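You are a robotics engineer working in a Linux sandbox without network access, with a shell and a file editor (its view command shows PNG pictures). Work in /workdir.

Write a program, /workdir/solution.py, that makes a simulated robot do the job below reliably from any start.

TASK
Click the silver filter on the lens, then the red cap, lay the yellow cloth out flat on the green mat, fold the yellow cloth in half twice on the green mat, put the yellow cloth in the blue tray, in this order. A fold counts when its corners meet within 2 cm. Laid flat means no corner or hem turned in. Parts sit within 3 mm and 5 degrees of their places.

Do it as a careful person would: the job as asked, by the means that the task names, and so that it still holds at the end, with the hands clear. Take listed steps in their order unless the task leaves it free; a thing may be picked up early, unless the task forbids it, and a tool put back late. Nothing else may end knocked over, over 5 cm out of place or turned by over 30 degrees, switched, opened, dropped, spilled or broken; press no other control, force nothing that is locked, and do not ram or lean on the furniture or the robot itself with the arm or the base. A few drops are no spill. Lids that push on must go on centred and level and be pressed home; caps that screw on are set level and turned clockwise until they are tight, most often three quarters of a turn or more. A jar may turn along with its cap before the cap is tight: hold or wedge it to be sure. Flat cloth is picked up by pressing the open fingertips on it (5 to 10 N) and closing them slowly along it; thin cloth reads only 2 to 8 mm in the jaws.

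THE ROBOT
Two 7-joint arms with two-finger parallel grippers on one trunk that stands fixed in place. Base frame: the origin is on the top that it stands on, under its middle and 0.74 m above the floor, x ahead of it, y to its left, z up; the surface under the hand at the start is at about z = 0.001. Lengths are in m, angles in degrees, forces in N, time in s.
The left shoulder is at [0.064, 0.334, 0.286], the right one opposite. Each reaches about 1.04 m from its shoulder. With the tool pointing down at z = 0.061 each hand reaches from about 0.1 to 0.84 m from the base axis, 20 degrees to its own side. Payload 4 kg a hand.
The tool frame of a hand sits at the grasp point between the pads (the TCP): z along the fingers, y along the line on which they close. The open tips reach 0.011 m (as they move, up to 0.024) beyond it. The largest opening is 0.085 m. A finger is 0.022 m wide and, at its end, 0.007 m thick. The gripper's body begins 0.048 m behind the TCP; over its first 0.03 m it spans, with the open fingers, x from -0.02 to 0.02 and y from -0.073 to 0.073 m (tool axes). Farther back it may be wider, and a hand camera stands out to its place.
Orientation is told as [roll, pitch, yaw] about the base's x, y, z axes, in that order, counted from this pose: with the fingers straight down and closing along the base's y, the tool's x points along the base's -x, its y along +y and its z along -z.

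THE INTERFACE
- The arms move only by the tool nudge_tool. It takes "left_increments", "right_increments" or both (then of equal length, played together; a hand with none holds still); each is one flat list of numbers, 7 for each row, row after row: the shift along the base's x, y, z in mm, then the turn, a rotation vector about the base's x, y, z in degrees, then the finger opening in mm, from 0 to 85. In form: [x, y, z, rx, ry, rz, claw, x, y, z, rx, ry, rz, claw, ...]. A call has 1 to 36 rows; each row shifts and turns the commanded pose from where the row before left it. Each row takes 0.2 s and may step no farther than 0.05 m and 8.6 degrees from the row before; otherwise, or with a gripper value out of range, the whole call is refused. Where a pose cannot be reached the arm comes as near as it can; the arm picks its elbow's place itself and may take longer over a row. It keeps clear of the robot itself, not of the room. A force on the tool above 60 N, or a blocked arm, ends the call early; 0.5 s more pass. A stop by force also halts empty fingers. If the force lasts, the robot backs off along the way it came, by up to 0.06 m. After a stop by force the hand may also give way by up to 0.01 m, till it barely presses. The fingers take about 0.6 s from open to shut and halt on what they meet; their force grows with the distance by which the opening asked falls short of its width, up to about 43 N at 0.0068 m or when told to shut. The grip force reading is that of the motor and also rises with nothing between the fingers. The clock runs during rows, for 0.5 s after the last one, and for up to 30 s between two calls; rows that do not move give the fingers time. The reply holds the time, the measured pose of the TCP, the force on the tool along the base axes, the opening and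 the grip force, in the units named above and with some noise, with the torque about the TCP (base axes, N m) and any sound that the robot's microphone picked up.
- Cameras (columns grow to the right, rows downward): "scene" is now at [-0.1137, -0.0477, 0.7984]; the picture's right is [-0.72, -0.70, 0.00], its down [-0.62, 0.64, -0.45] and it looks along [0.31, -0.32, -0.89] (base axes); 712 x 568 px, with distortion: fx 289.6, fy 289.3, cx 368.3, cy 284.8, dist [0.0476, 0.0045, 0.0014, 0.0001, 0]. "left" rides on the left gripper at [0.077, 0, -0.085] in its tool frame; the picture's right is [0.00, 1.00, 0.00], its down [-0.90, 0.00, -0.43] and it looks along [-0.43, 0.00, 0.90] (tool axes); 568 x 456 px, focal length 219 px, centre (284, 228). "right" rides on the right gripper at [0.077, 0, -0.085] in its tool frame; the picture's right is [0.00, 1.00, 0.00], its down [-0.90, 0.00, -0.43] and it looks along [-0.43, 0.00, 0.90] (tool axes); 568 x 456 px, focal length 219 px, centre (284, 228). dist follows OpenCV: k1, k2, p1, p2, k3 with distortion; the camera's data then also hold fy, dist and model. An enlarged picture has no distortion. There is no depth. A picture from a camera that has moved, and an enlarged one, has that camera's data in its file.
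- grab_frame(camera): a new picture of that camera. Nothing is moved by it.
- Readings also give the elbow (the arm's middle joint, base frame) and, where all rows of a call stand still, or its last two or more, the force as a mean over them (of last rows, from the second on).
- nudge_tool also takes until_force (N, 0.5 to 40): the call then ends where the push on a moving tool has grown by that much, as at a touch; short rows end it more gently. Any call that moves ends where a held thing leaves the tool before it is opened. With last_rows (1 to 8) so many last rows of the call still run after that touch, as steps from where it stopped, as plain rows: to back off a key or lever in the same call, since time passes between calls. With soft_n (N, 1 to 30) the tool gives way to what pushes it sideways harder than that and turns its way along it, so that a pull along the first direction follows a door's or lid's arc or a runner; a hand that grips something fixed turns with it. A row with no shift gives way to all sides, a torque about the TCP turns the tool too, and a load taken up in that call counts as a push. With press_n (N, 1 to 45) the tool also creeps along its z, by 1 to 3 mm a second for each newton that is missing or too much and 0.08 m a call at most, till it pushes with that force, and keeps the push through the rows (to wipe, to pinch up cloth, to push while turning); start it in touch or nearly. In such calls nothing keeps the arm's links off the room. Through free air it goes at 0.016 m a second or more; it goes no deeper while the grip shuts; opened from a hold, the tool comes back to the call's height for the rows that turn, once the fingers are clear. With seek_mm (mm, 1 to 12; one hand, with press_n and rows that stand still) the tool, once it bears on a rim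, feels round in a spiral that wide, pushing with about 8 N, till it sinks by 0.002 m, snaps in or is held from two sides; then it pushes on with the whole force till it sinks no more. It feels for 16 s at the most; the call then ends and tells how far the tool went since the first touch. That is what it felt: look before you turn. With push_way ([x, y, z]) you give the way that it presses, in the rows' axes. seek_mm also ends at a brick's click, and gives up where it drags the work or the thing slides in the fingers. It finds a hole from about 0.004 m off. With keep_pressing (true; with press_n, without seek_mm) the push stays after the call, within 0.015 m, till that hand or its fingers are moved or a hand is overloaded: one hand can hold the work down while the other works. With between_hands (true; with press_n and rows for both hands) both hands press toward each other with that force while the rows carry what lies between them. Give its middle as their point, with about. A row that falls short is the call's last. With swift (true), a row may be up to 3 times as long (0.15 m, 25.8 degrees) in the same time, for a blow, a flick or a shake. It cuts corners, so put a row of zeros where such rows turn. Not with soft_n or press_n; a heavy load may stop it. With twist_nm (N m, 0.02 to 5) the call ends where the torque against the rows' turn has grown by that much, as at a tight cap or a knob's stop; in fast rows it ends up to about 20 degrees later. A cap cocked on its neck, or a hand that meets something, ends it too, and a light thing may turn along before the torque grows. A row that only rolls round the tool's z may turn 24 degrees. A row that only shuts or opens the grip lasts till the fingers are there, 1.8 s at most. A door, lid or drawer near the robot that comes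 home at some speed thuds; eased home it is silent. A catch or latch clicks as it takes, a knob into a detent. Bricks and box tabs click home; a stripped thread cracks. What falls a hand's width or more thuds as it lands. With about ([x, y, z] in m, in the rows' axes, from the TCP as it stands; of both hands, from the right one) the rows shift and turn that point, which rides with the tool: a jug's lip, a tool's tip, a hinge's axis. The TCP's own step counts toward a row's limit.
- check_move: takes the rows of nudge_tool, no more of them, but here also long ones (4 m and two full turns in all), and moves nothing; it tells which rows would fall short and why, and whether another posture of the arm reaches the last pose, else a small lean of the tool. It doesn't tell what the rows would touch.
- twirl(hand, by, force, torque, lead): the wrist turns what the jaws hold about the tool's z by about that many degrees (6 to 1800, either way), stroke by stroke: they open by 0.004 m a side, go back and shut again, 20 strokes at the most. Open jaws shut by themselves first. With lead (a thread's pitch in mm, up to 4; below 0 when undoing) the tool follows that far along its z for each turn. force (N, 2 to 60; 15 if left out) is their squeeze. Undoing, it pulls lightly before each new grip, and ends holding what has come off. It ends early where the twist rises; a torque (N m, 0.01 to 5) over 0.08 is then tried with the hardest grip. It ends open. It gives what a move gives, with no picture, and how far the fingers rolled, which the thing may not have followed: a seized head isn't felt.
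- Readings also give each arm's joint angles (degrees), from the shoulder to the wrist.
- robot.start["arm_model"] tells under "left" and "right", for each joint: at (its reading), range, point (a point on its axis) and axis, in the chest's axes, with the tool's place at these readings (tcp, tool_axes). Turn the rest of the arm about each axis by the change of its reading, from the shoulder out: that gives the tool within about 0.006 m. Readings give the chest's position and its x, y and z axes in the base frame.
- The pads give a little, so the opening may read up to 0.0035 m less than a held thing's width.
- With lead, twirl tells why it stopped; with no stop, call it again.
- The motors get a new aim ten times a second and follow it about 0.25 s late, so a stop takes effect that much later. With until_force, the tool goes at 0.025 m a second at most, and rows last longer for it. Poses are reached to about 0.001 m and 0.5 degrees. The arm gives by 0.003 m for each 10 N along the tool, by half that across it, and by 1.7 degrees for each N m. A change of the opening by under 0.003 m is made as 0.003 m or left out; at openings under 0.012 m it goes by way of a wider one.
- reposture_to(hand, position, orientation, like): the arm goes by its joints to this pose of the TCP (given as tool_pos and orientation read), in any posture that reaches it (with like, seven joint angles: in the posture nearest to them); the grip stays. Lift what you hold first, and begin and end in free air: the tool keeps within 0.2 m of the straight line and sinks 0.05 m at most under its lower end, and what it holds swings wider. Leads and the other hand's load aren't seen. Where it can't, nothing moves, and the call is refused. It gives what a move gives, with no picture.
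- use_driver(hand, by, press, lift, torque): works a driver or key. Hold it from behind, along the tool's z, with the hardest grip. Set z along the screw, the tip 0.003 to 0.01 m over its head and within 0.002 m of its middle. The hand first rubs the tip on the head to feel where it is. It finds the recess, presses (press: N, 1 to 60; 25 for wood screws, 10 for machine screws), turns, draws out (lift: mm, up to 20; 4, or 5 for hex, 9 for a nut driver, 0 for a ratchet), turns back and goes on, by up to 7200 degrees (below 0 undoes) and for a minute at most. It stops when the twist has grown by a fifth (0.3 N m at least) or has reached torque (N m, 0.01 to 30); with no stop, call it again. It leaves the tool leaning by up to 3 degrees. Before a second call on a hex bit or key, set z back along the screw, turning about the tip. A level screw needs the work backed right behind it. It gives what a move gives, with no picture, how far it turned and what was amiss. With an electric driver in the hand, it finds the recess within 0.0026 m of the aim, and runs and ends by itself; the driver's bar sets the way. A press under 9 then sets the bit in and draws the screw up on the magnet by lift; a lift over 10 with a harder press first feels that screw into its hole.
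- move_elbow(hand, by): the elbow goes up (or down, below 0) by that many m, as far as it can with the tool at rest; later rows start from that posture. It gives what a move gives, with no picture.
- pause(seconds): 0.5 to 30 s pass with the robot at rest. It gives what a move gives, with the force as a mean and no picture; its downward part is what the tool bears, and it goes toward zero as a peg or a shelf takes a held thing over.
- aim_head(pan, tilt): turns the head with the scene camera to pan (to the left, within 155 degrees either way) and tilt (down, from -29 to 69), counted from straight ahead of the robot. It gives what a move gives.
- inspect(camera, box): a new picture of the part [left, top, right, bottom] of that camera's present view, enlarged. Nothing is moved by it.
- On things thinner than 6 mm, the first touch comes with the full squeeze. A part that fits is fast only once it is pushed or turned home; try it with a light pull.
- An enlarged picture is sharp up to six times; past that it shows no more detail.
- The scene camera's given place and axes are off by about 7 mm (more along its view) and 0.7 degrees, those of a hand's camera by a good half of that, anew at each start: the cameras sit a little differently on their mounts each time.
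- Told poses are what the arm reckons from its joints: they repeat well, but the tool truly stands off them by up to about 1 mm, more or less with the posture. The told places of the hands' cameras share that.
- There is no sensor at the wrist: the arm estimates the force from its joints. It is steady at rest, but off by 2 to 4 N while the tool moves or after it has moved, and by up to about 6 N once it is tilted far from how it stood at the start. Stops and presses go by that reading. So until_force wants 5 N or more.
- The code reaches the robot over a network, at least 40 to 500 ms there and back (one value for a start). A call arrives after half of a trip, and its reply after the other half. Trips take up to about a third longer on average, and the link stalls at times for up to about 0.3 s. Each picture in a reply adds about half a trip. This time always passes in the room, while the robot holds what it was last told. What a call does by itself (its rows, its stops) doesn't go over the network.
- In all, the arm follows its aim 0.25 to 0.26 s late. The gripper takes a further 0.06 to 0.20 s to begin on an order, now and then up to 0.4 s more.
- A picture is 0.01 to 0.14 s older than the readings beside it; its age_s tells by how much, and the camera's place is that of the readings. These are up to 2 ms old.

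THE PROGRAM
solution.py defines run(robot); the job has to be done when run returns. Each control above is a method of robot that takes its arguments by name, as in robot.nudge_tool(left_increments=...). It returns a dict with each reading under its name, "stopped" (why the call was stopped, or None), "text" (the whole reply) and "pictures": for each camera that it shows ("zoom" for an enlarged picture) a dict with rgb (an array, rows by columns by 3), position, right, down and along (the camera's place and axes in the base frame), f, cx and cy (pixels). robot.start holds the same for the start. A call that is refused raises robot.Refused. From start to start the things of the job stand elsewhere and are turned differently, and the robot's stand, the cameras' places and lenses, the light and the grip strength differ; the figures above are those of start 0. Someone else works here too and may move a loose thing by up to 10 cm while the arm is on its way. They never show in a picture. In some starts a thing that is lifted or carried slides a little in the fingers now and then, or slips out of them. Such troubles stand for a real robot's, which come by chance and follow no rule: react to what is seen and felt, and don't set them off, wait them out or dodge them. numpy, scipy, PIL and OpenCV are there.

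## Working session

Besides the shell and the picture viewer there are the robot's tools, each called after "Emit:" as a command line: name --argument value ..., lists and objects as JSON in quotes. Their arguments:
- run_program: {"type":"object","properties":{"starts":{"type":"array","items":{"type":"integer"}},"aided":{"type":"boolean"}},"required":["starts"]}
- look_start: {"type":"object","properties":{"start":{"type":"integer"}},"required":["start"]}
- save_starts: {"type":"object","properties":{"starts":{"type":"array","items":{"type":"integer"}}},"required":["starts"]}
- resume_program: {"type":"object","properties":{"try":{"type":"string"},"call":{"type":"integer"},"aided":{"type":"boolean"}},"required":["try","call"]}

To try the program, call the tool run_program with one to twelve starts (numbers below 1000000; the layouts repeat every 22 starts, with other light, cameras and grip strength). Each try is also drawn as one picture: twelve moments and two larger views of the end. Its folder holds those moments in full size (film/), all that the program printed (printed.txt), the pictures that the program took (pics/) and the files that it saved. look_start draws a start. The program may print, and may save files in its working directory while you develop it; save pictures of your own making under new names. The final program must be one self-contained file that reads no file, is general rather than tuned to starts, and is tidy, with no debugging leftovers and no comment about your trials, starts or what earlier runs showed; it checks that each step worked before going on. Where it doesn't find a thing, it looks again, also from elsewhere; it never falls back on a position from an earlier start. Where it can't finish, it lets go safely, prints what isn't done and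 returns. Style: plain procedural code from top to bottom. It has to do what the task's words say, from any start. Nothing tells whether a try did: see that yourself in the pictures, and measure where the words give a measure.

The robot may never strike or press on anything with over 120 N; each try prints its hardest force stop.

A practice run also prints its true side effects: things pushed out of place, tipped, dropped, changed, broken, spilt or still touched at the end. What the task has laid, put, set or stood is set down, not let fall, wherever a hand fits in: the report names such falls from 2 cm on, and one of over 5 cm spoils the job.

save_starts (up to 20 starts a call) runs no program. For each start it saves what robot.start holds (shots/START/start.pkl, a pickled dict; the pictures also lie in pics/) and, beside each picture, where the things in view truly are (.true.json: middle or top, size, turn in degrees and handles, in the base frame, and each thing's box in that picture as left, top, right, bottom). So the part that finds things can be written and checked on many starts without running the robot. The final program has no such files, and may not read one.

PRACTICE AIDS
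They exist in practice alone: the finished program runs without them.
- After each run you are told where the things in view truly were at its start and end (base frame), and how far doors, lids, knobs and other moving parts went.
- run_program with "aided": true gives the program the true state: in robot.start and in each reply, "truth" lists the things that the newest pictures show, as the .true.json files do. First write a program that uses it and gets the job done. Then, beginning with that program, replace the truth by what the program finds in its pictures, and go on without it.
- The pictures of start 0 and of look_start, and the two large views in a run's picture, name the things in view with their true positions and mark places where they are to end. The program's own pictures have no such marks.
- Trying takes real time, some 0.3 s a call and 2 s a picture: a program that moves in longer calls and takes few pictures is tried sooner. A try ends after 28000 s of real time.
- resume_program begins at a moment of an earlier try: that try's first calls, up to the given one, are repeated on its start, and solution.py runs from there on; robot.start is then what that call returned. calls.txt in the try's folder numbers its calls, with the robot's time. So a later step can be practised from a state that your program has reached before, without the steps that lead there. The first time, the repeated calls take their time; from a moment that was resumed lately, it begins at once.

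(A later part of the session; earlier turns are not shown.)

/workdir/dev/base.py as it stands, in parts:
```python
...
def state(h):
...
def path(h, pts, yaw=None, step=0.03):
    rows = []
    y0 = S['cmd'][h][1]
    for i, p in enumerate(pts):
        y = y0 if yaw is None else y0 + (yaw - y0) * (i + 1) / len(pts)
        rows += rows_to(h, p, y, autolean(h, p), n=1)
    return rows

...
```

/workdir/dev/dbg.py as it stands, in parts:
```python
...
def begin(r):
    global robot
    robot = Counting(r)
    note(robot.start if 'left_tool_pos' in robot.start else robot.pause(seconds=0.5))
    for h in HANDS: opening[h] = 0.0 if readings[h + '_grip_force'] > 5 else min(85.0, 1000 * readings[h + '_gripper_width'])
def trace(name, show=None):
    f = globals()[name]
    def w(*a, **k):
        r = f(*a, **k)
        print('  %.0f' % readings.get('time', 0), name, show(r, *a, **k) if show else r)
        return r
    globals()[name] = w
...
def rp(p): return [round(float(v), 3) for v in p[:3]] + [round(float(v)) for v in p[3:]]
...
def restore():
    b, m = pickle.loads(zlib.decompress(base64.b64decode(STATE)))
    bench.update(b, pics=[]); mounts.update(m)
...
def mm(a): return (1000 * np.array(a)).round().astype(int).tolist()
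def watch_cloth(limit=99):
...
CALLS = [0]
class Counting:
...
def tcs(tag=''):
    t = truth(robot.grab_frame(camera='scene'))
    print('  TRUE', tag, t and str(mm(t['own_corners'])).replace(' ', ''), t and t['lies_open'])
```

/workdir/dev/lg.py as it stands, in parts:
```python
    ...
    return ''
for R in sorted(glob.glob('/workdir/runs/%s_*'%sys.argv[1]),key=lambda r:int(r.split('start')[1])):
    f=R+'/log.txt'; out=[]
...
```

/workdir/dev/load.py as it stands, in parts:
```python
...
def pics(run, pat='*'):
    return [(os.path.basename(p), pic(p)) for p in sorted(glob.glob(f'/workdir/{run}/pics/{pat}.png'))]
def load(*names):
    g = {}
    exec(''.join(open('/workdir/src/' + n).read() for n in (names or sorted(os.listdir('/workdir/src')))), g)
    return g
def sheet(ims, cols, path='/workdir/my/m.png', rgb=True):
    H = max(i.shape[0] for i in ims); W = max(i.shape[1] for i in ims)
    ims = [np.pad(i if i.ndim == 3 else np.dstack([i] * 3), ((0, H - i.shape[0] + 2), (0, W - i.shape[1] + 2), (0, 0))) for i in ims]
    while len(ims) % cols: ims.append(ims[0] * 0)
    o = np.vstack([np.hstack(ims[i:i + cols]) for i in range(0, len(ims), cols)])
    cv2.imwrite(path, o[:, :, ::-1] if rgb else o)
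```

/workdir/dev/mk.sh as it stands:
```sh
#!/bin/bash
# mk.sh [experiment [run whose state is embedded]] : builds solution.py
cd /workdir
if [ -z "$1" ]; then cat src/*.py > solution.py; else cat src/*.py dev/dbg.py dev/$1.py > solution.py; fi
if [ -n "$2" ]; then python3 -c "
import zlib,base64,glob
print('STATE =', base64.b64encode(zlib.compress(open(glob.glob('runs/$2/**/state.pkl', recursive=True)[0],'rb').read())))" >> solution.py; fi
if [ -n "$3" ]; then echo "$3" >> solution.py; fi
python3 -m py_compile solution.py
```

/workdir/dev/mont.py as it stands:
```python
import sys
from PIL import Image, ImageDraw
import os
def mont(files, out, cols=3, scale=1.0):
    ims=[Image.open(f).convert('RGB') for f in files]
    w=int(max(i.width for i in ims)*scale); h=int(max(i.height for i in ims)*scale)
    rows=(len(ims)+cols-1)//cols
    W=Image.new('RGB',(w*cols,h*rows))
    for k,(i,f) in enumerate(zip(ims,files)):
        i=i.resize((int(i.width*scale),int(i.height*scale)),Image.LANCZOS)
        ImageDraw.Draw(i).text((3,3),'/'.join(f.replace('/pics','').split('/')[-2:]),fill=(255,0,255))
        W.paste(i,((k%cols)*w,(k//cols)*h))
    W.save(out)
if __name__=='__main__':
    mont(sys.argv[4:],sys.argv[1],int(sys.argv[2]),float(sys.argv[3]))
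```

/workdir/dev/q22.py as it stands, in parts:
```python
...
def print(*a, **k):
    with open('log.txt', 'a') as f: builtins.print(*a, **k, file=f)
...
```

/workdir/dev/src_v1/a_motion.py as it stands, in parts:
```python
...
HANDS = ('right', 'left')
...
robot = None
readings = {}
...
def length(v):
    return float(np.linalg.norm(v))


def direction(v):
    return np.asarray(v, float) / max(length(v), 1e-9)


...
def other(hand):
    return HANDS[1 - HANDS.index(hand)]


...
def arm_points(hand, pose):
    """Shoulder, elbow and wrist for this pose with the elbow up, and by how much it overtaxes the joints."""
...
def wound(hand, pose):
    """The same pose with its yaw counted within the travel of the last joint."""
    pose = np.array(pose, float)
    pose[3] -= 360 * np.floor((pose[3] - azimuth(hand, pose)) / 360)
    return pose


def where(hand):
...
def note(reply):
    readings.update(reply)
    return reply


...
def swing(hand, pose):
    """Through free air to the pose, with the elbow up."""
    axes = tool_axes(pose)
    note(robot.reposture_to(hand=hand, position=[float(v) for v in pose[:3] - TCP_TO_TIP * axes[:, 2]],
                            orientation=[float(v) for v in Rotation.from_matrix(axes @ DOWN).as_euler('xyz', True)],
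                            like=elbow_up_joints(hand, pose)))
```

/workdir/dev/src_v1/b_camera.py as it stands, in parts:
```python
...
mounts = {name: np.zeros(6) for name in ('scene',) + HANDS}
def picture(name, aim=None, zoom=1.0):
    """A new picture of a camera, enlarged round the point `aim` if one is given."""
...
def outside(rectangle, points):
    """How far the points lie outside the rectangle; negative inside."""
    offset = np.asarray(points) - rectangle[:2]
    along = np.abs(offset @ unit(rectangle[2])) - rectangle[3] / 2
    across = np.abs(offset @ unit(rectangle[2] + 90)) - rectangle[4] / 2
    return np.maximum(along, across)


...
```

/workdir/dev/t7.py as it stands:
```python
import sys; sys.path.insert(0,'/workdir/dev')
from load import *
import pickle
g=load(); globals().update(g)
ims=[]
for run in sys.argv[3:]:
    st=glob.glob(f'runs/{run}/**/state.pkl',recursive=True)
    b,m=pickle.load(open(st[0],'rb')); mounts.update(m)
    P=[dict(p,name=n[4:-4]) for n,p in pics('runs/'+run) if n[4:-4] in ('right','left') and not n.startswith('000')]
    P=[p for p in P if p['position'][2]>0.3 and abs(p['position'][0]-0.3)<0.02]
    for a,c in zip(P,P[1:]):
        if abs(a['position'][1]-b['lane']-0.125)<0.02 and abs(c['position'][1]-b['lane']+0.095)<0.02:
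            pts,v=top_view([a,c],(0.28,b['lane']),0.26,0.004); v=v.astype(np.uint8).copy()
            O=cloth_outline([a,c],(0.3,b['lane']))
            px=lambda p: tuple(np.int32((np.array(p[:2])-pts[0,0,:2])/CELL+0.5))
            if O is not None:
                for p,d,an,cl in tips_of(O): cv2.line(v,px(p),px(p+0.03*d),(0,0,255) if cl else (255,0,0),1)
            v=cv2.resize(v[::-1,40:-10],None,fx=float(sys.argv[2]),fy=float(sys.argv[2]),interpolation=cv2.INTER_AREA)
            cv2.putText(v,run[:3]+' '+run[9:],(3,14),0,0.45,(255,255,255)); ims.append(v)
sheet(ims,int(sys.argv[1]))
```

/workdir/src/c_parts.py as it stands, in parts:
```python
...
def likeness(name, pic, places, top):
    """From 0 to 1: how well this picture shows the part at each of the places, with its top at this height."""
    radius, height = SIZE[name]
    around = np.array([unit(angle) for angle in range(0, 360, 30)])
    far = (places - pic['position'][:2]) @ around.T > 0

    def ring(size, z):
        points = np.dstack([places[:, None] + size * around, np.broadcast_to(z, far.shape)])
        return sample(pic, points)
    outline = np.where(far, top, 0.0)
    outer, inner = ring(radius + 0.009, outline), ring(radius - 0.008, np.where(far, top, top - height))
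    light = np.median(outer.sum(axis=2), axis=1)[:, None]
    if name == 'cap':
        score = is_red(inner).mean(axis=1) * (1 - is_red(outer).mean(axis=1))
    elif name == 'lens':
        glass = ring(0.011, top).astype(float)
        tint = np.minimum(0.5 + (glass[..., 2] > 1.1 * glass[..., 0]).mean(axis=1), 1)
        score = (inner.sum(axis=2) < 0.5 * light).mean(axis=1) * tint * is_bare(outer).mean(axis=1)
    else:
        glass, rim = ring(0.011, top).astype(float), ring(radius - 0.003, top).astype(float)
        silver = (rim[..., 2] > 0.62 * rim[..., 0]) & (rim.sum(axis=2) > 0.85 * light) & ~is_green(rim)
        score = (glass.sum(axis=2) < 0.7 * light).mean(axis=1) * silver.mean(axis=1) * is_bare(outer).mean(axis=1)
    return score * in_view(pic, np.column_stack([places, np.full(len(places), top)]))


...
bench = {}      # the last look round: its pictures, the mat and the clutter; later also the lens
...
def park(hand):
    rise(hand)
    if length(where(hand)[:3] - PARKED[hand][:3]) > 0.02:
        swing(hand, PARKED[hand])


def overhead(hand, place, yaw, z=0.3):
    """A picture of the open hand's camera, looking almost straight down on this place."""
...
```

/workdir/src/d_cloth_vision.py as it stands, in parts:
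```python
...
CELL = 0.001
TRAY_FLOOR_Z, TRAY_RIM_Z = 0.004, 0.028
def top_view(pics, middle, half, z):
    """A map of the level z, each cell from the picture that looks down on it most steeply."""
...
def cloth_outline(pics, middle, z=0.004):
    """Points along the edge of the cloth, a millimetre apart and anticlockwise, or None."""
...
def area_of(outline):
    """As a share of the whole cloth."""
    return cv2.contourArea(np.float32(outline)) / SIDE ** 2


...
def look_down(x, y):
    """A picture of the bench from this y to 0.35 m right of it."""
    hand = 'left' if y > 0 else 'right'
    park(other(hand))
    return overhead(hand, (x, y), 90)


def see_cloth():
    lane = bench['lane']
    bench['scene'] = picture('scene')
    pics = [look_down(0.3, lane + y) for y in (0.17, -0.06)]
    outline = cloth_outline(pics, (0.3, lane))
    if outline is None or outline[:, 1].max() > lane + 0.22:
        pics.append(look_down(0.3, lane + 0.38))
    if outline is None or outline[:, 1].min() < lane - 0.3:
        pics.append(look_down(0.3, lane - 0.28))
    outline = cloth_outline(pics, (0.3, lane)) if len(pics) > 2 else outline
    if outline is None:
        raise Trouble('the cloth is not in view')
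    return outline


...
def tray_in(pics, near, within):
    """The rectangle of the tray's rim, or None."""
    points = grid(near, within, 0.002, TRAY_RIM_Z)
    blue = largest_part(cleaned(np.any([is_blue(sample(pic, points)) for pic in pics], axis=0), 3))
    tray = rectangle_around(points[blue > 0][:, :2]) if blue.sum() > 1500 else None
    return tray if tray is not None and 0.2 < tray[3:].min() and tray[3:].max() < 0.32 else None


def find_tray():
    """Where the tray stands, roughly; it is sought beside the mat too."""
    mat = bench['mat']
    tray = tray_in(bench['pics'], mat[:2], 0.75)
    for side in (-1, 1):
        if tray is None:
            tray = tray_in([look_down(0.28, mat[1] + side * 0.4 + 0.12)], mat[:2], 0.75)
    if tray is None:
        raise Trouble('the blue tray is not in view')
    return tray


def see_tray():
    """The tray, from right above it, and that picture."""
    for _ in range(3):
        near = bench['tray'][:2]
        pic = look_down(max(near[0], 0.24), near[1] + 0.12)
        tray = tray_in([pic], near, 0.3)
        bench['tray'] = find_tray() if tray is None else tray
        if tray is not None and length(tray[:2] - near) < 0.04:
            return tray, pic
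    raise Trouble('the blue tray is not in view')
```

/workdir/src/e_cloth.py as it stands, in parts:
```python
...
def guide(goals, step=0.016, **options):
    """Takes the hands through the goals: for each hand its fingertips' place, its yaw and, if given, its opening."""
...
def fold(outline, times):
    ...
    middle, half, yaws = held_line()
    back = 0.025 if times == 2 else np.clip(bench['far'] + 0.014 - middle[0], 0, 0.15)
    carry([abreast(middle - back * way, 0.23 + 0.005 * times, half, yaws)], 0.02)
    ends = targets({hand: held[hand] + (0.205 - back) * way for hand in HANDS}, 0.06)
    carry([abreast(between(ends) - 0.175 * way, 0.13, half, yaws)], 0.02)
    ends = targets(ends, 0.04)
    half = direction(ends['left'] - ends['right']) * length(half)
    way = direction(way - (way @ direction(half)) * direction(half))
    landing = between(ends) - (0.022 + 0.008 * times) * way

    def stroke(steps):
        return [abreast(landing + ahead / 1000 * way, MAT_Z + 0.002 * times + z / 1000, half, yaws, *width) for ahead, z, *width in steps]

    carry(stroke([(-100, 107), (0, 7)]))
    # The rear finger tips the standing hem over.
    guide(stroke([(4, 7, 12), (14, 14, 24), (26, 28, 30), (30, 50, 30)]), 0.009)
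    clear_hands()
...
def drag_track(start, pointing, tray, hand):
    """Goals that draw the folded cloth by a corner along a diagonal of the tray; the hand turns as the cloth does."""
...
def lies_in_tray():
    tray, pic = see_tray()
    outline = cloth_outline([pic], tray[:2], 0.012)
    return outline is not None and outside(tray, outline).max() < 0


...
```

View /workdir/my/m.png

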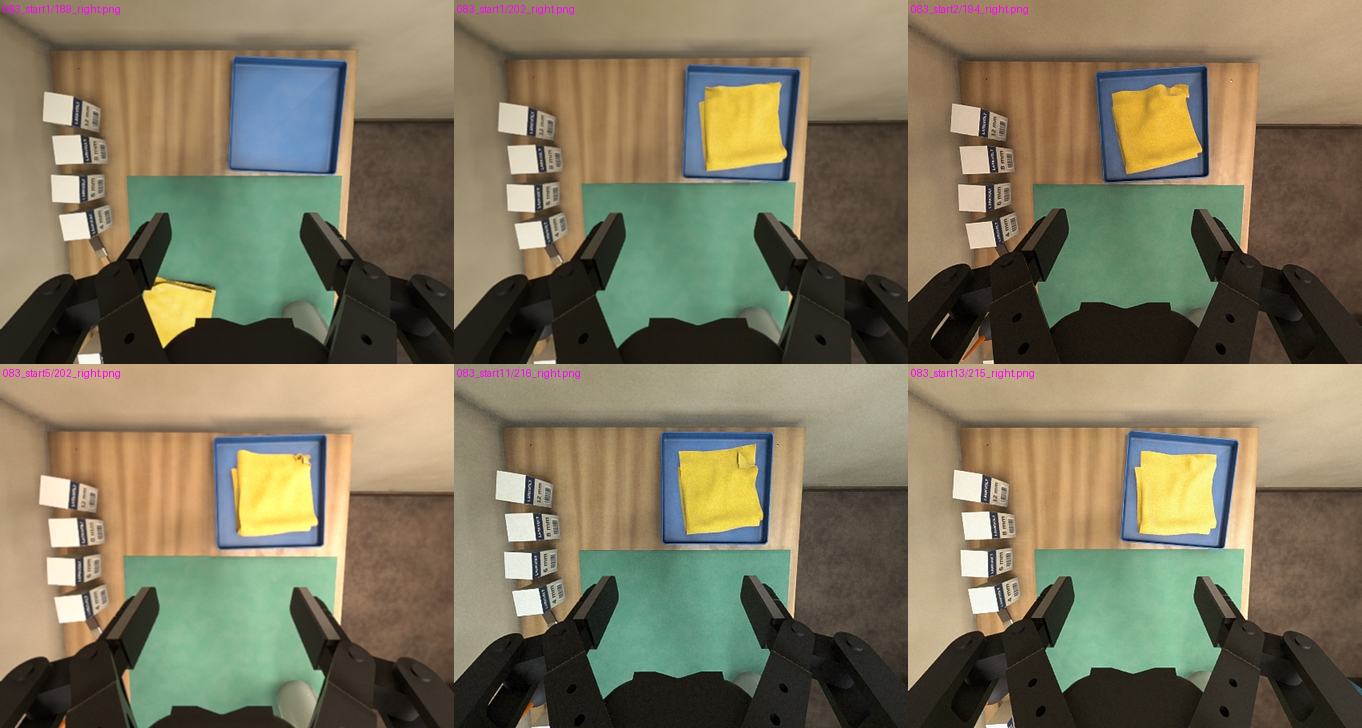

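```bash
cd /workdir && cat dev/load.py; cat > dev/t9.py <<'P'
import sys; sys.path.insert(0,'/workdir/dev')
from load import *
import pickle
g=load(); globals().update(g)
run='083_start1'
st=glob.glob(f'runs/{run}/**/state.pkl',recursive=True)
b,m=pickle.load(open(st[0],'rb')); mounts.update(m); bench.update(b)
P={n:dict(p,name=n[4:-4]) for n,p in pics('runs/'+run) if n.startswith(('189','202'))}
for n,p in P.items():
    t=tray_in([p],np.array([0.116,-0.84]),0.3); print(n,t); bench['tray']=t
    O=cloth_outline([p],t[:2],0.012); print(O.min(0),O.max(0),outside(t,O).max())
P
python3 dev/t9.py
```

```text
import json, glob, cv2, numpy as np, os
def pic(path):
    d = json.load(open(path[:-4] + '.json'))
    d = {k: np.array(v) if isinstance(v, list) else v for k, v in d.items()}
    d['rgb'] = cv2.imread(path)[:, :, ::-1].copy()
    return d
def pics(run, pat='*'):
    return [(os.path.basename(p), pic(p)) for p in sorted(glob.glob(f'/workdir/{run}/pics/{pat}.png'))]
def load(*names):
    g = {}
    exec(''.join(open('/workdir/src/' + n).read() for n in (names or sorted(os.listdir('/workdir/src')))), g)
    return g
def sheet(ims, cols, path='/workdir/my/m.png', rgb=True):
    H = max(i.shape[0] for i in ims); W = max(i.shape[1] for i in ims)
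    ims = [np.pad(i if i.ndim == 3 else np.dstack([i] * 3), ((0, H - i.shape[0] + 2), (0, W - i.shape[1] + 2), (0, 0))) for i in ims]
    while len(ims) % cols: ims.append(ims[0] * 0)
    o = np.vstack([np.hstack(ims[i:i + cols]) for i in range(0, len(ims), cols)])
    cv2.imwrite(path, o[:, :, ::-1] if rgb else o)
189_right.png [ 0.11869325 -0.8303622  -2.38591003  0.242373    0.24212328]
[ 0.27469325 -0.4383622 ] [ 0.39469325 -0.3903622 ] 0.33002240548938994
202_right.png [ 0.11881012 -0.83016098 -2.41950226  0.24226272  0.24229091]
[-1.89882755e-04 -9.25160975e-01] [ 0.20381012 -0.73116098] 0.0005340920915866548
```

```bash
cd /workdir && cat >> dev/t9.py <<'P'
pts,v=top_view([p],t[:2],0.2,0.012); v=v.astype(np.uint8).copy()
for q in O[::2]:
    c=np.int32((q-pts[0,0,:2])/CELL+0.5)
    if (c>=0).all() and (c<401).all(): v[c[1],c[0]]=(255,0,0)
sheet([v[::-1]],1)
P
python3 dev/t9.py
```

```text
189_right.png [ 0.11869325 -0.8303622  -2.38591003  0.242373    0.24212328]
[ 0.27469325 -0.4383622 ] [ 0.39469325 -0.3903622 ] 0.33002240548938994
202_right.png [ 0.11881012 -0.83016098 -2.41950226  0.24226272  0.24229091]
[-1.89882755e-04 -9.25160975e-01] [ 0.20381012 -0.73116098] 0.0005340920915866548
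```

View /workdir/my/m.png

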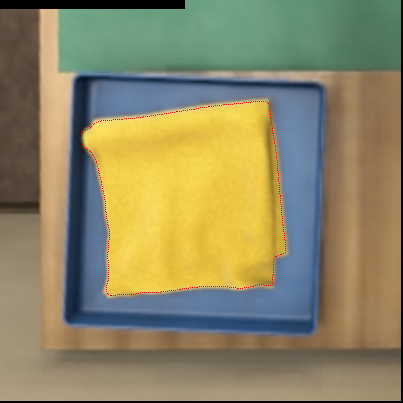

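```bash
cd /workdir && cat > dev/t10.py <<'P'
import sys; sys.path.insert(0,'/workdir/dev')
from load import *
import pickle
g=load(); globals().update(g)
# twice-folded top views on the mat, and in the tray
ims=[]
for run in sorted(glob.glob('runs/%s_*'%sys.argv[1]),key=lambda r:int(r.split('start')[1])):
    st=glob.glob(f'{run}/**/state.pkl',recursive=True)
    if not st: continue
    b,m=pickle.load(open(st[0],'rb')); mounts.update(m); bench.update(b)
    P=[dict(p,name=n[4:-4]) for n,p in pics(run) if n[4:-4] in ('right','left') and not n.startswith('000')]
    P=[p for p in P if p['position'][2]>0.3]
    got=None
    for i,(a,c) in enumerate(zip(P,P[1:])):
        if abs(a['position'][1]-b['lane']-0.125)<0.02 and abs(c['position'][1]-b['lane']+0.095)<0.02 and abs(a['position'][0]-0.3)<0.02:
            O=cloth_outline([a,c],(0.3,b['lane']))
            if O is not None and 0.23<area_of(O)<0.3 and outside(b['mat'],O).max()<0.03:
                got=i; pts,v=top_view([a,c],O.mean(0),0.125,0.008); break
    if got is None: continue
    v=v.astype(np.uint8)[::-1].copy(); cv2.putText(v,run[14:],(3,14),0,0.45,(255,255,255)); ims.append(v)
    T=[p for p in P[got+2:] if abs(p['position'][1]-b['tray'][1]-0.075)<0.03]
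    if len(T)>1: ims.append(top_view([T[1]],b['tray'][:2],0.125,0.008)[1].astype(np.uint8)[::-1])
    else: ims.append(v*0)
s=float(sys.argv[3]) if len(sys.argv)>3 else 1
sheet([cv2.resize(i,None,fx=s,fy=s,interpolation=cv2.INTER_AREA) for i in ims],int(sys.argv[2]))
P
python3 dev/t10.py 083 6 0.9
```

```text
(no output)
```

View /workdir/my/m.png

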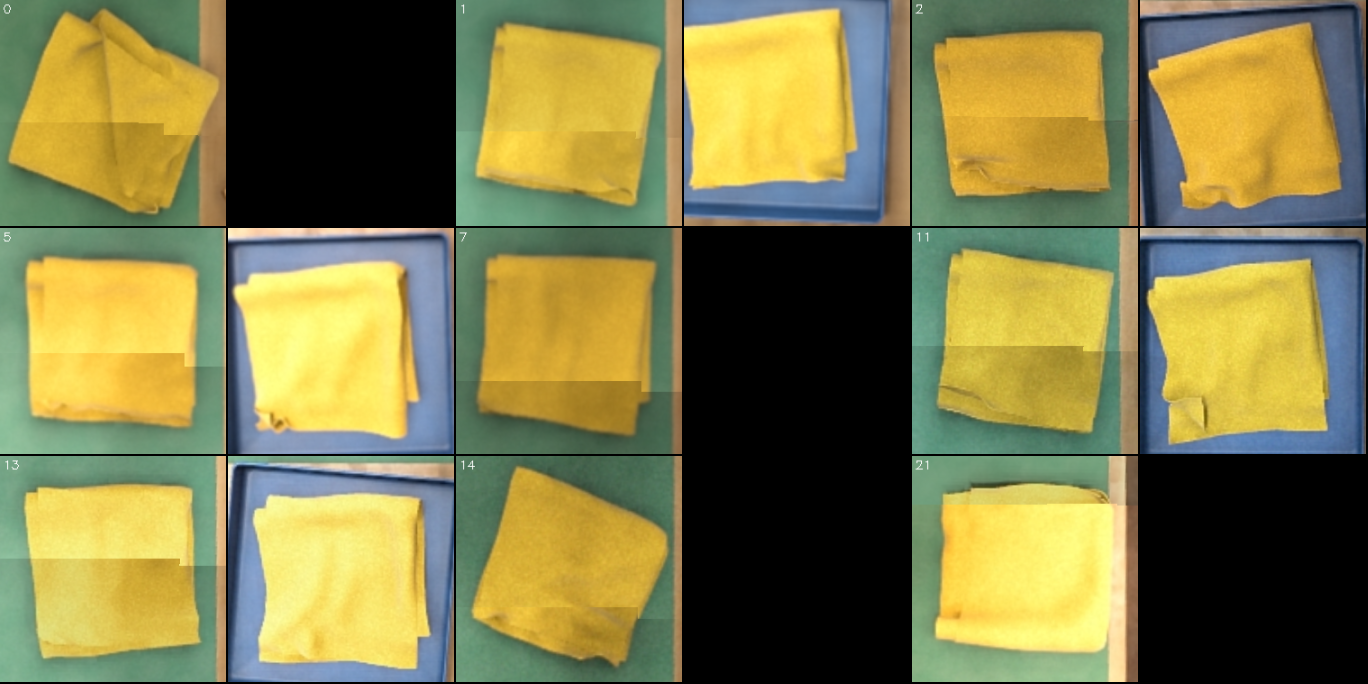

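```bash
cd /workdir && grep -n "into_tray" -A12 runs/083_start21/log.txt | cut -c1-330 | head -24; sed -n 190,204p runs/083_start21/calls.txt | tr '\n' ';'; ls runs/083_start21/film; python3 dev/mont.py my/m.png 3 0.62 runs/083_start21/film/0[6-9]*.png runs/083_start21/film/1*.png
```

```text
18:    into_tray [(263,7,133,0,0)]    ! 578.3 ['hardest press of base, trunk or arm so far: 57 N']
19-   ! 580.3 ['hardest press of base, trunk or arm so far: 57 N']
20-   ! 587.6 ['hardest press of base, trunk or arm so far: 57 N']
21-[47]
22-   ! 594.3 ['the left upper arm leant on something, up to 50 N', 'hardest press of base, trunk or arm so far: 57 N', 'stopped in row 30 (left hand): the arm was blocked (upper arm on something outside); the comm
23-  TROUBLE 594 the cloth has slipped from the fingers [([0.36,-0.45,0.3,180,0,0],0.0853,0.1),([0.364,0.394,0.024,66,0,1],0.0047,33.9)]
24-   ! 595.8 ['the left upper arm leant on something, up to 42 N', 'hardest press of base, trunk or arm so far: 57 N']
25-   ! 597.1 ['hardest press of base, trunk or arm so far: 57 N']
26-   ! 598.3 ['the left upper arm leant on something, up to 27 N', 'hardest press of base, trunk or arm so far: 57 N', 'stopped in row 2 (left hand): the arm was blocked; the commanded pose is now the measured one
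27-   ! 599.6 ['the left upper arm leant on something, up to 46 N', 'hardest press of base, trunk or arm so far: 57 N', 'stopped in row 2 (left hand): the arm was blocked; the commanded pose is now the measured one
28-   ! 600.9 ['hardest press of base, trunk or arm so far: 57 N']
29-  629 see_cloth #215 (a0.190,[73,197,166,175],(0.2,[[366,402,15],[371,405,16],[378,428,23],[398,398,32]]))
30-    draw_open [(318,245,356,0,0),(369,380,176,0,0)]   REFUSED it found no way there; nothing moved ['put_cloth_away', 'open_further', 'draw_open', 'p', 'pinch', 'hover', 'swing', 'f', 'call', '_answer']
190 555.3 s grab_frame;191 556.5 s grab_frame;192 566.0 s reposture_to;193 569.0 s reposture_to;194 569.2 s grab_frame;195 576.8 s reposture_to;196 578.3 s nudge_tool;197 578.5 s grab_frame;198 580.3 s nudge_tool;199 587.6 s nudge_tool;200 594.3 s nudge_tool;201 595.8 s nudge_tool;202 597.1 s nudge_tool;203 598.3 s nudge_tool;204 598.5 s grab_frame;00_0s.png
01_74s.png
02_116s.png
03_184s.png
04_268s.png
05_342s.png
06_452s.png
07_525s.png
08_598s.png
09_675s.png
10_740s.png
11_777s.png
```

View /workdir/my/m.png

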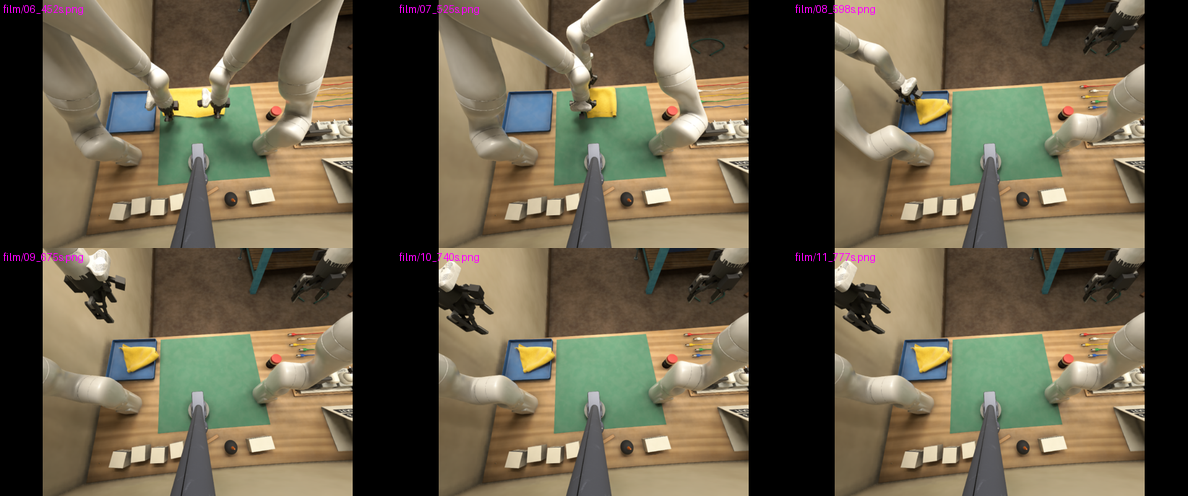

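```bash
cd /workdir && cat > dev/q30.py <<'P'
def run(r):
    begin(r); restore(); h='left'
    print(bench['tray'], bench['mat'], bench['far'], bench['lane'])
    park('right'); park('left')
    def st(t): print(t, rp(where(h)), readings['left_elbow'], readings['left_joint angles'], readings['stopped'])
    swing(h, wound(h,[0.306,0.224,0.3,270,0,20])); st('look'); picture(h)
    place=np.array([0.263,0.007]); goals=drag_track(place, direction([-1,1]), bench['tray'], h)
    print([rp(g[h]) for g in goals])
    swing(h, np.array([*place,0.15,133,0,0])); st('start')
    for i in range(0,len(goals),3):
        guide([{h:[*g[h][:2],g[h][2]+0.03,133+g[h][3]]} for g in goals[i:i+3]],0.02); st('moved')
        note(robot.move_elbow(hand=h,by=0.2)); st(' elbow')
P
dev/mk.sh q30 083_start21
```

```text
(no output)
```

Emit:
run_program --starts '[21]' --aided true

```text
start 21: the program ran to its end; ended at 47 s after 15 calls; force stops 0; side effects: none; picture: runs/100_start21/film.png
truly, at the start (base frame, m): zoom lens middle [0.221, -0.414, 0.033], turned -91.0 degrees; silver filter middle [0.351, -0.466, 0.011], turned 24.0 degrees; red cap middle [0.262, -0.517, 0.007], turned 67.0 degrees; yellow cloth middle [0.142, -0.064, 0.012], its own corners [[0.24, 0.064, 0.015], [0.051, 0.131, 0.003], [0.105, -0.181, 0.003], [0.16, -0.269, 0.011]], 43% lying open; green mat top [0.172, -0.07, 0.002], turned -90.0 degrees; lens tray top [0.306, 0.344, 0.004], turned 88.0 degrees; red patch plug middle [0.402, -0.585, 0.008], turned 155.0 degrees; white patch plug middle [0.367, -0.63, 0.008], turned 155.0 degrees; yellow patch plug middle [0.332, -0.575, 0.008], turned 155.0 degrees; green patch plug middle [0.297, -0.62, 0.008], turned 155.0 degrees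; blue patch plug middle [0.262, -0.595, 0.008], turned 155.0 degrees
truly, at the end (base frame, m): zoom lens middle [0.221, -0.414, 0.033], turned -91.0 degrees; silver filter middle [0.351, -0.466, 0.011], turned 24.0 degrees; red cap middle [0.262, -0.517, 0.007], turned 67.0 degrees; yellow cloth middle [0.142, -0.064, 0.012], its own corners [[0.24, 0.064, 0.015], [0.051, 0.131, 0.003], [0.105, -0.181, 0.003], [0.16, -0.269, 0.011]], 43% lying open; green mat top [0.172, -0.07, 0.002], turned -90.0 degrees; lens tray top [0.306, 0.344, 0.004], turned 88.0 degrees; blue tray middle [0.306, 0.344, 0.014], turned 88.0 degrees; yellow patch plug middle [0.332, -0.575, 0.008], turned 155.0 degrees; red patch plug middle [0.402, -0.585, 0.008], turned 155.0 degrees; blue patch plug middle [0.262, -0.595, 0.008], turned 155.0 degrees; white patch plug middle [0.367, -0.63, 0.008], turned 155.0 degrees; green patch plug middle [0.297, -0.62, 0.008], turned 155.0 degrees
[ 0.3064  0.3438 -1.5911  0.2403  0.2414] [ 0.1723 -0.0698  0.0084  0.5187  0.5389] 0.424 -0.005366834749506319
look [0.306, 0.224, 0.3, 270, 0, 20] [0.0879, 0.314, 0.7051] [39.6, 4.4, -2.2, 102.7, 15.0, 87.0, -134.5] None
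[[0.263, 0.039, 0.026, -7], [0.263, 0.07, 0.033, -13], [0.263, 0.102, 0.039, -19], [0.263, 0.133, 0.045, -23], [0.252, 0.165, 0.052, -23], [0.24, 0.197, 0.055, -24], [0.229, 0.228, 0.055, -24], [0.218, 0.26, 0.055, -24], [0.244, 0.285, 0.055, -36], [0.271, 0.31, 0.055, -45], [0.298, 0.336, 0.055, -54], [0.324, 0.361, 0.055, -61], [0.351, 0.386, 0.034, -66], [0.378, 0.411, 0.012, -71]]
start [0.263, 0.007, 0.15, 133, 0, 0] [0.1398, 0.217, 0.683] [56.9, 19.2, -0.9, 110.3, 0.3, 50.5, -11.1] None
moved [0.263, 0.102, 0.07, 114, 0, 0] [0.1759, 0.2301, 0.6779] [42.9, 21.5, -6.7, 129.7, 5.2, 28.8, 12.0] None
 elbow [0.263, 0.101, 0.069, 115, 0, 0] [0.1761, 0.229, 0.6771] [43.0, 21.6, -6.6, 129.5, 5.2, 29.0, 11.8] None
moved [0.24, 0.197, 0.085, 109, 0, 0] [0.1359, 0.2948, 0.6981] [28.2, 11.5, -9.3, 141.6, 4.3, 27.0, 29.4] None
 elbow [0.24, 0.197, 0.085, 109, 0, 0] [0.1369, 0.2951, 0.6978] [28.5, 11.7, -9.2, 141.5, 4.4, 27.2, 29.2] None
moved [0.245, 0.286, 0.085, 97, -5, 1] [0.1401, 0.3259, 0.6989] [6.4, 11.1, -8.0, 142.7, 3.0, 31.2, 65.8] None
 elbow [0.245, 0.285, 0.085, 97, -5, 1] [0.1401, 0.3259, 0.6989] [6.8, 11.1, -7.9, 142.7, 3.3, 31.1, 65.2] None
moved [0.325, 0.361, 0.085, 72, 0, 0] [0.169, 0.36, 0.6909] [-12.4, 15.7, -7.0, 134.7, 4.5, 29.9, 109.6] None
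 elbow [0.325, 0.361, 0.085, 72, 0, 0] [0.169, 0.359, 0.691] [-12.1, 15.6, -6.9, 134.8, 4.6, 29.8, 109.2] None
moved [0.377, 0.411, 0.042, 62, 0, 0] [0.2409, 0.4017, 0.6591] [-20.0, 27.7, -7.7, 127.1, 9.3, 25.7, 122.8] None
 elbow [0.377, 0.412, 0.042, 62, 0, 0] [0.241, 0.4011, 0.659] [-19.9, 27.7, -7.6, 127.2, 9.4, 25.5, 122.8] None
```

```bash
cd /workdir && grep -n "draw_open" runs/083_start0/log.txt | cut -c1-330; grep -n "TROUBLE" runs/083_start0/log.txt | cut -c1-250; for s in 3 7 14; do echo; grep -E "draw_open|lay_out|TROUBLE" runs/083_start$s/log.txt | cut -c1-200; done
```

```text
6:    draw_open [(115,-458,87,1,21),(333,-294,108,0,0)] [27, 41]
16:    draw_open [(316,-370,116,0,0),(467,-318,108,5,-14)] [24, 37]
18:    draw_open [(116,-340,137,-26,25),(326,-315,84,0,-3)]    ! 562.3 ["right hand out of reach, approached as far as the arm can: row 2 (row 2: the arm would meet the robot's body; short by 0.023 m and 0.0 degrees)"]
30:    draw_open [(140,-340,124,-20,30),(320,-316,86,0,-3)]    ! 624.0 ["right hand out of reach, approached as far as the arm can: row 2 (row 2: the arm would meet the robot's body; short by 0.008 m and 0.0 degrees)"]
33:    draw_open [(147,-484,80,3,15),(325,-338,109,2,-6)] [37, 27]
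36:    draw_open [(386,-496,238,0,0),(297,-244,156,0,0)] miss ['right'] miss ['right'] [27, 27]
40:    draw_open [(179,-486,161,-11,4),(428,-447,93,2,-33)] [37, 37]
27:  TROUBLE 586 the fingers did not catch the cloth [([0.12,-0.337,0.008,137,-26,25],0.0425,0.0),([0.329,-0.318,0.004,84,0,-4],0.0024,5.0)]
38:  TROUBLE 827 the cloth has slipped from the fingers [([0.392,-0.507,0.08,238,0,0],0.0007,0.0),([0.295,-0.236,0.08,155,0,0],0.0024,6.7)]

    draw_open [(138,-538,102,-1,6),(271,-304,129,0,0)] miss ['right'] [24, 28]
  TROUBLE 220 the cloth has slipped from the fingers [([0.351,-0.507,0.241,140,0,0],0.0004,0.1),([0.355,-0.223,0.239,168,0,0],0.0028,10.2)]
    draw_open [(296,-416,183,0,0),(182,-213,262,0,0)] [36, 20]
    draw_open [(371,-379,271,0,0),(151,-247,241,-1,-3)] [28, 36]
  TROUBLE 412 the cloth has slipped from the fingers [([0.461,-0.505,0.28,208,0,0],0.0,30.1),([0.453,-0.226,0.277,178,5,-7],0.0032,7.0)]
    draw_open [(459,-261,306,2,-2),(182,-237,56,-3,-5)] [28, 44]
    draw_open [(265,-479,151,0,0),(359,-244,121,0,0)] miss ['left'] miss ['left'] [32, 24]
    draw_open [(285,-549,201,0,0),(362,-318,125,3,-5)] [24, 36]
    lay_out [(430,-468,278,0,0),(390,-174,98,0,0)] [28, 24]
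    draw_open [(429,-505,215,0,0),(428,-222,-41,0,0)] miss ['left'] miss ['left'] [28, 28]
    lay_out [(385,-545,264,0,0),(404,-261,89,0,0)] [28, 32]
    draw_open [(161,-486,132,-8,9),(162,-209,226,0,0)] [36, 28]
  TROUBLE 1052 the cloth has slipped from the fingers [([0.484,-0.508,0.318,133,0,0],0.0028,9.6),([0.484,-0.222,0.317,227,9,-12],0.0008,0.1)]

    draw_open [(152,-499,119,-6,11),(202,-231,-37,0,0)] [19, 46]
    lay_out [(424,-442,277,0,0),(368,-152,101,0,0)] [23, 27]
    draw_open [(305,-315,129,-2,2),(433,-207,131,0,0)] [34, 34]
    draw_open [(171,-342,116,-14,30),(332,-232,109,0,0)] [19, 46]
    draw_open [(206,-455,16,-14,-4),(199,-224,135,0,0)] [87, 46]
    draw_open [(152,-454,169,-21,4),(111,-217,252,-1,-3)] [68, 42]
    draw_open [(383,-468,228,0,0),(339,-200,-8,0,0)] miss ['right'] [19, 30]
  TROUBLE 849 the cloth has slipped from the fingers [([0.386,-0.474,0.078,228,0,0],0.0008,0.0),([0.339,-0.195,0.078,-8,0,0],0.0027,6.4)]
    draw_open [(402,-439,54,0,0),(342,-217,137,0,0)] [34, 30]
  TROUBLE 922 the cloth has slipped from the fingers [([0.154,-0.45,0.016,41,-11,13],0.0,25.8),([0.153,-0.21,0.014,124,0,0],0.0023,5.2)]

  TROUBLE 86 the filter has slipped or the lens has moved [([0.3,-0.1,0.14,370,0,0],0.0683,0.2),([0.33,0.28,0.33,90,0,0],0.0853,0.1)]
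    draw_open [(143,-502,105,-3,12),(256,-257,133,0,0)] miss ['right'] miss ['right'] miss ['right']   TROUBLE 312 the fingers did not catch the cloth [([0.143,-0.502,0.022,105,-2,9],0.0476,0.0),([0.2
    draw_open [(146,-502,105,-3,12),(254,-264,133,0,0)] [27, 48]
    draw_open [(168,-508,139,-7,6),(155,-245,238,-2,-3)] [27, 71]
    draw_open [(361,-501,229,0,0),(319,-236,171,0,0)] [37, 48]
    lay_out [(396,-493,277,0,0),(350,-204,98,0,0)] miss ['right'] [37, 24]
    draw_open [(407,-386,32,0,0),(331,-247,207,0,0)] [37, 20]
    draw_open [(469,-367,106,1,-3),(151,-297,194,-15,-4)] miss ['right'] [27, 20]
    draw_open [(158,-555,-53,-2,2),(352,-398,85,-2,-18)] [37, 41]
```

```bash
cd /workdir && python3 dev/t7.py 9 0.34 083_start3 083_start14 083_start7
```

```text
Traceback (most recent call last):
  File "/workdir/dev/t7.py", line 14, in <module>
    O=cloth_outline([a,c],(0.3,b['lane']))
  File "<string>", line 707, in cloth_outline
  File "<string>", line 707, in <genexpr>
KeyError: 'mat'
```

View /workdir/my/m.png

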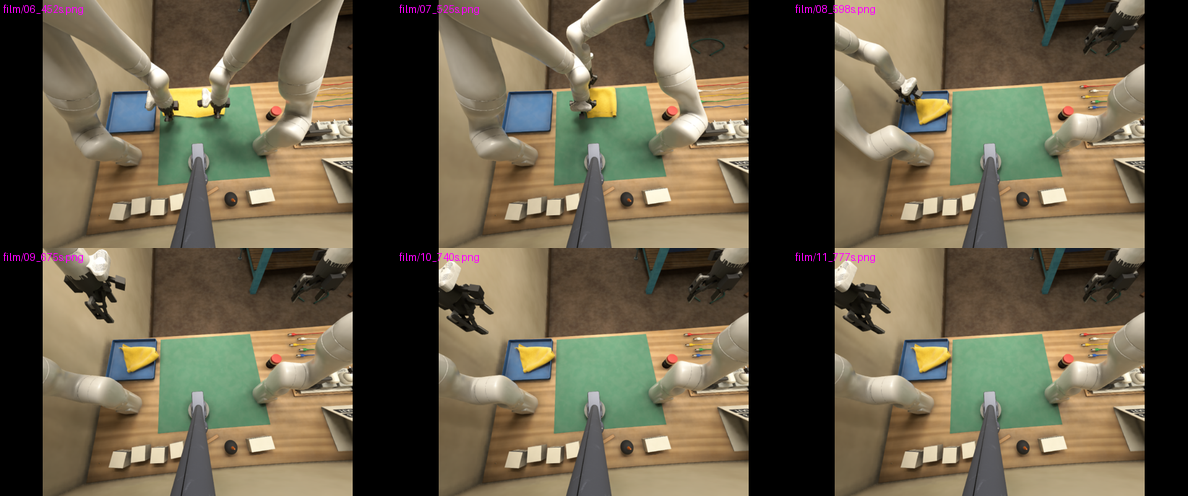

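```bash
cd /workdir && sed -i 's/mounts.update(m)$/mounts.update(m); bench.update(b)/' dev/t7.py && python3 dev/t7.py 9 0.31 083_start3 083_start14 083_start7
```

```text
(no output)
```

View /workdir/my/m.png

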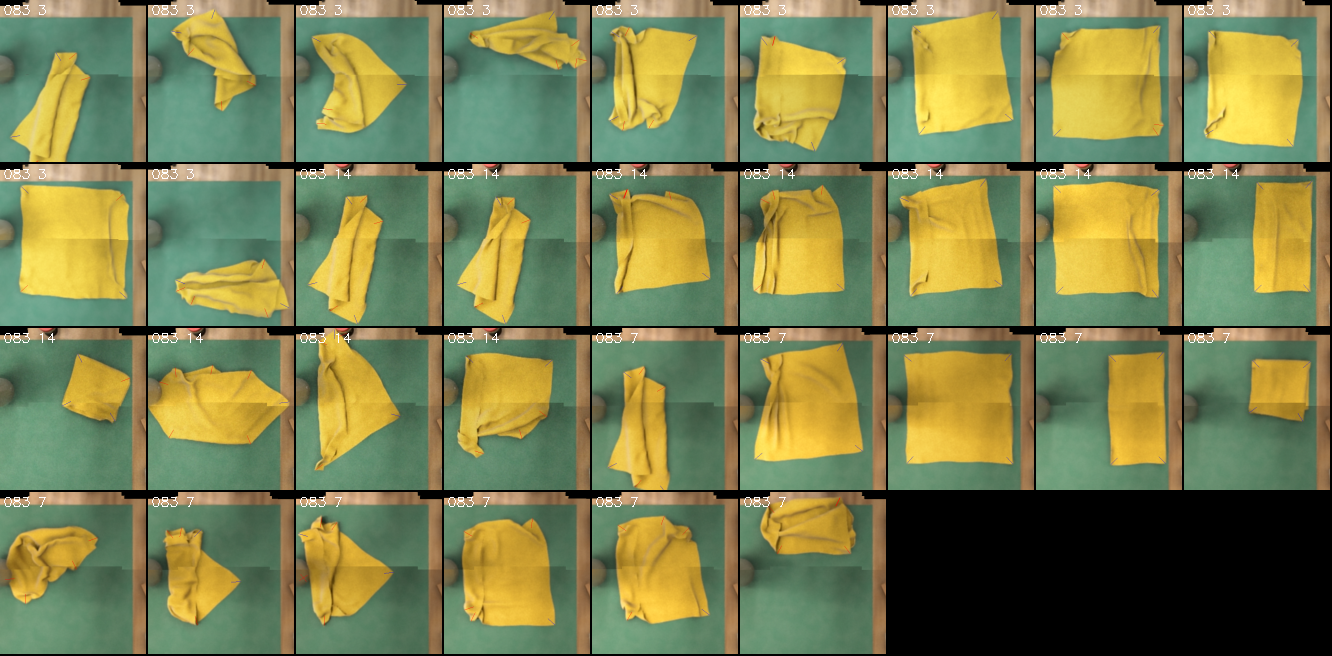

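```bash
cd /workdir && python3 - <<'P'
s=open('src/d_cloth_vision.py').read()
s=s.replace('''    """A picture of the bench from this y to 0.35 m right of it."""
    hand = 'left' if y > 0 else 'right'
    park(other(hand))
    return overhead(hand, (x, y), 90)
''','''    """A picture of the bench round this place, taken from the side of the robot's middle."""
    side = 1 if y < 0.15 else -1
    y += 0.12 * side
    hand = 'left' if y > 0 else 'right'
    park(other(hand))
    return overhead(hand, (x, y), 180 - 90 * side)
''')
s=s.replace("for y in (0.17, -0.06)]","for y in (0.05, -0.18)]").replace("lane + 0.38))","lane + 0.26))").replace("lane - 0.28))","lane - 0.4))")
s=s.replace("mat[1] + side * 0.4 + 0.12)]","mat[1] + side * 0.4)]").replace("near[1] + 0.12)","near[1])")
open('src/d_cloth_vision.py','w').write(s)
s=open('src/e_cloth.py').read()
s=s.replace("""    outline = cloth_outline([pic], tray[:2], 0.012)
    return outline is not None and outside(tray, outline).max() < 0""","""    outline = cloth_outline([pic], tray[:2], TRAY_RIM_Z)
    return outline is not None and outside(tray, outline).max() < 0.002""")
open('src/e_cloth.py','w').write(s)
s=open('src/a_motion.py').read()
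s+="""    if length(readings[hand + '_elbow'] - arm_points(hand, pose)[1]) > 0.08:
        note(robot.move_elbow(hand=hand, by=0.3))
"""
open('src/a_motion.py','w').write(s)
P
for s in 1 2 5 7 11 13 14 21; do echo -n "$s "; grep -E "TRUE swept" runs/083_start$s/log.txt | sed -n 2p; done; for s in 1 2 5 7 11 13 14 21; do grep -E "see_cloth.*a0.5[0-9]" runs/083_start$s/log.txt | head -1|cut -c20-; done
```

```text
1   TRUE swept [[280,-413,3],[281,-409,7],[275,-414,17],[284,-409,22]] 0.27
2   TRUE swept [[294,-440,3],[289,-441,7],[293,-448,19],[309,-420,17]] 0.27
5   TRUE swept [[281,-406,4],[273,-403,5],[274,-412,18],[289,-394,18]] 0.27
7   TRUE swept [[289,-335,3],[283,-334,5],[287,-343,12],[289,-332,20]] 0.26
11   TRUE swept [[287,-434,3],[285,-432,8],[284,-436,23],[286,-411,25]] 0.27
13   TRUE swept [[291,-430,3],[286,-430,5],[291,-453,15],[296,-437,15]] 0.27
14   TRUE swept [[274,-374,5],[263,-371,3],[269,-371,9],[266,-376,4]] 0.26
21   TRUE swept [[260,13,3],[260,17,4],[246,24,3],[277,31,20]] 0.27
0 (a0.531,[172,361,182,351],(0.51,[[303,-571,3],[306,-567,14],[292,-221,11],[299,-217,3]]))
4 (a0.535,[172,361,184,354],(0.51,[[310,-566,4],[307,-569,14],[290,-217,10],[295,-217,3]]))
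1 (a0.540,[179,359,184,353],(0.51,[[298,-548,7],[293,-544,16],[290,-194,10],[297,-195,3]]))
5 (a0.532,[176,358,177,352],(0.51,[[304,-510,4],[301,-508,13],[295,-159,10],[297,-159,3]]))
9 (a0.516,[171,357,176,350],(0.5,[[303,-569,3],[304,-567,15],[301,-218,10],[304,-219,3]]))
9 (a0.521,[174,355,179,350],(0.51,[[307,-549,9],[306,-550,18],[288,-202,10],[292,-204,3]]))
3 (a0.532,[177,356,178,352],(0.52,[[299,-531,5],[288,-535,3],[295,-183,3],[302,-194,14]]))
4 (a0.529,[182,359,172,345],(0.52,[[268,182,4],[268,185,5],[247,-160,17],[261,-163,3]]))
```

```bash
cd /workdir && sed -i 's/landing = between(ends) - (0.022 + 0.008 \* times) \* way/landing = between(ends) - (0.017 + 0.013 * times) * way/' src/e_cloth.py && cat > dev/q22.py <<'P'
import builtins
def print(*a, **k):
    with open('log.txt', 'a') as f: builtins.print(*a, **k, file=f)
_run = run
_guide = guide
def guide(goals, *a, **k):
    import sys
    f = sys._getframe(1)
    if f.f_code.co_name == 'fold':
        tcs('landed'); L = f.f_locals
        print('  HANDS', str([mm(where(h)[:2]) for h in HANDS] + [mm(L['ends'][h]) for h in HANDS] + [mm(L['way'])]).replace(' ', ''))
    r = _guide(goals, *a, **k)
    if f.f_code.co_name == 'fold': tcs('released')
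    return r
def run(r):
    watch_cloth(LIMIT)
    trace('click_on', lambda res, n: n + ' #%d' % CALLS[0])
    trace('lies_in_tray')
    try: _run(Counting(r))
    except KeyError: print('LIMIT')
    tcs('end')
P
dev/mk.sh q22 "" "LIMIT=6"
```

```text
(no output)
```

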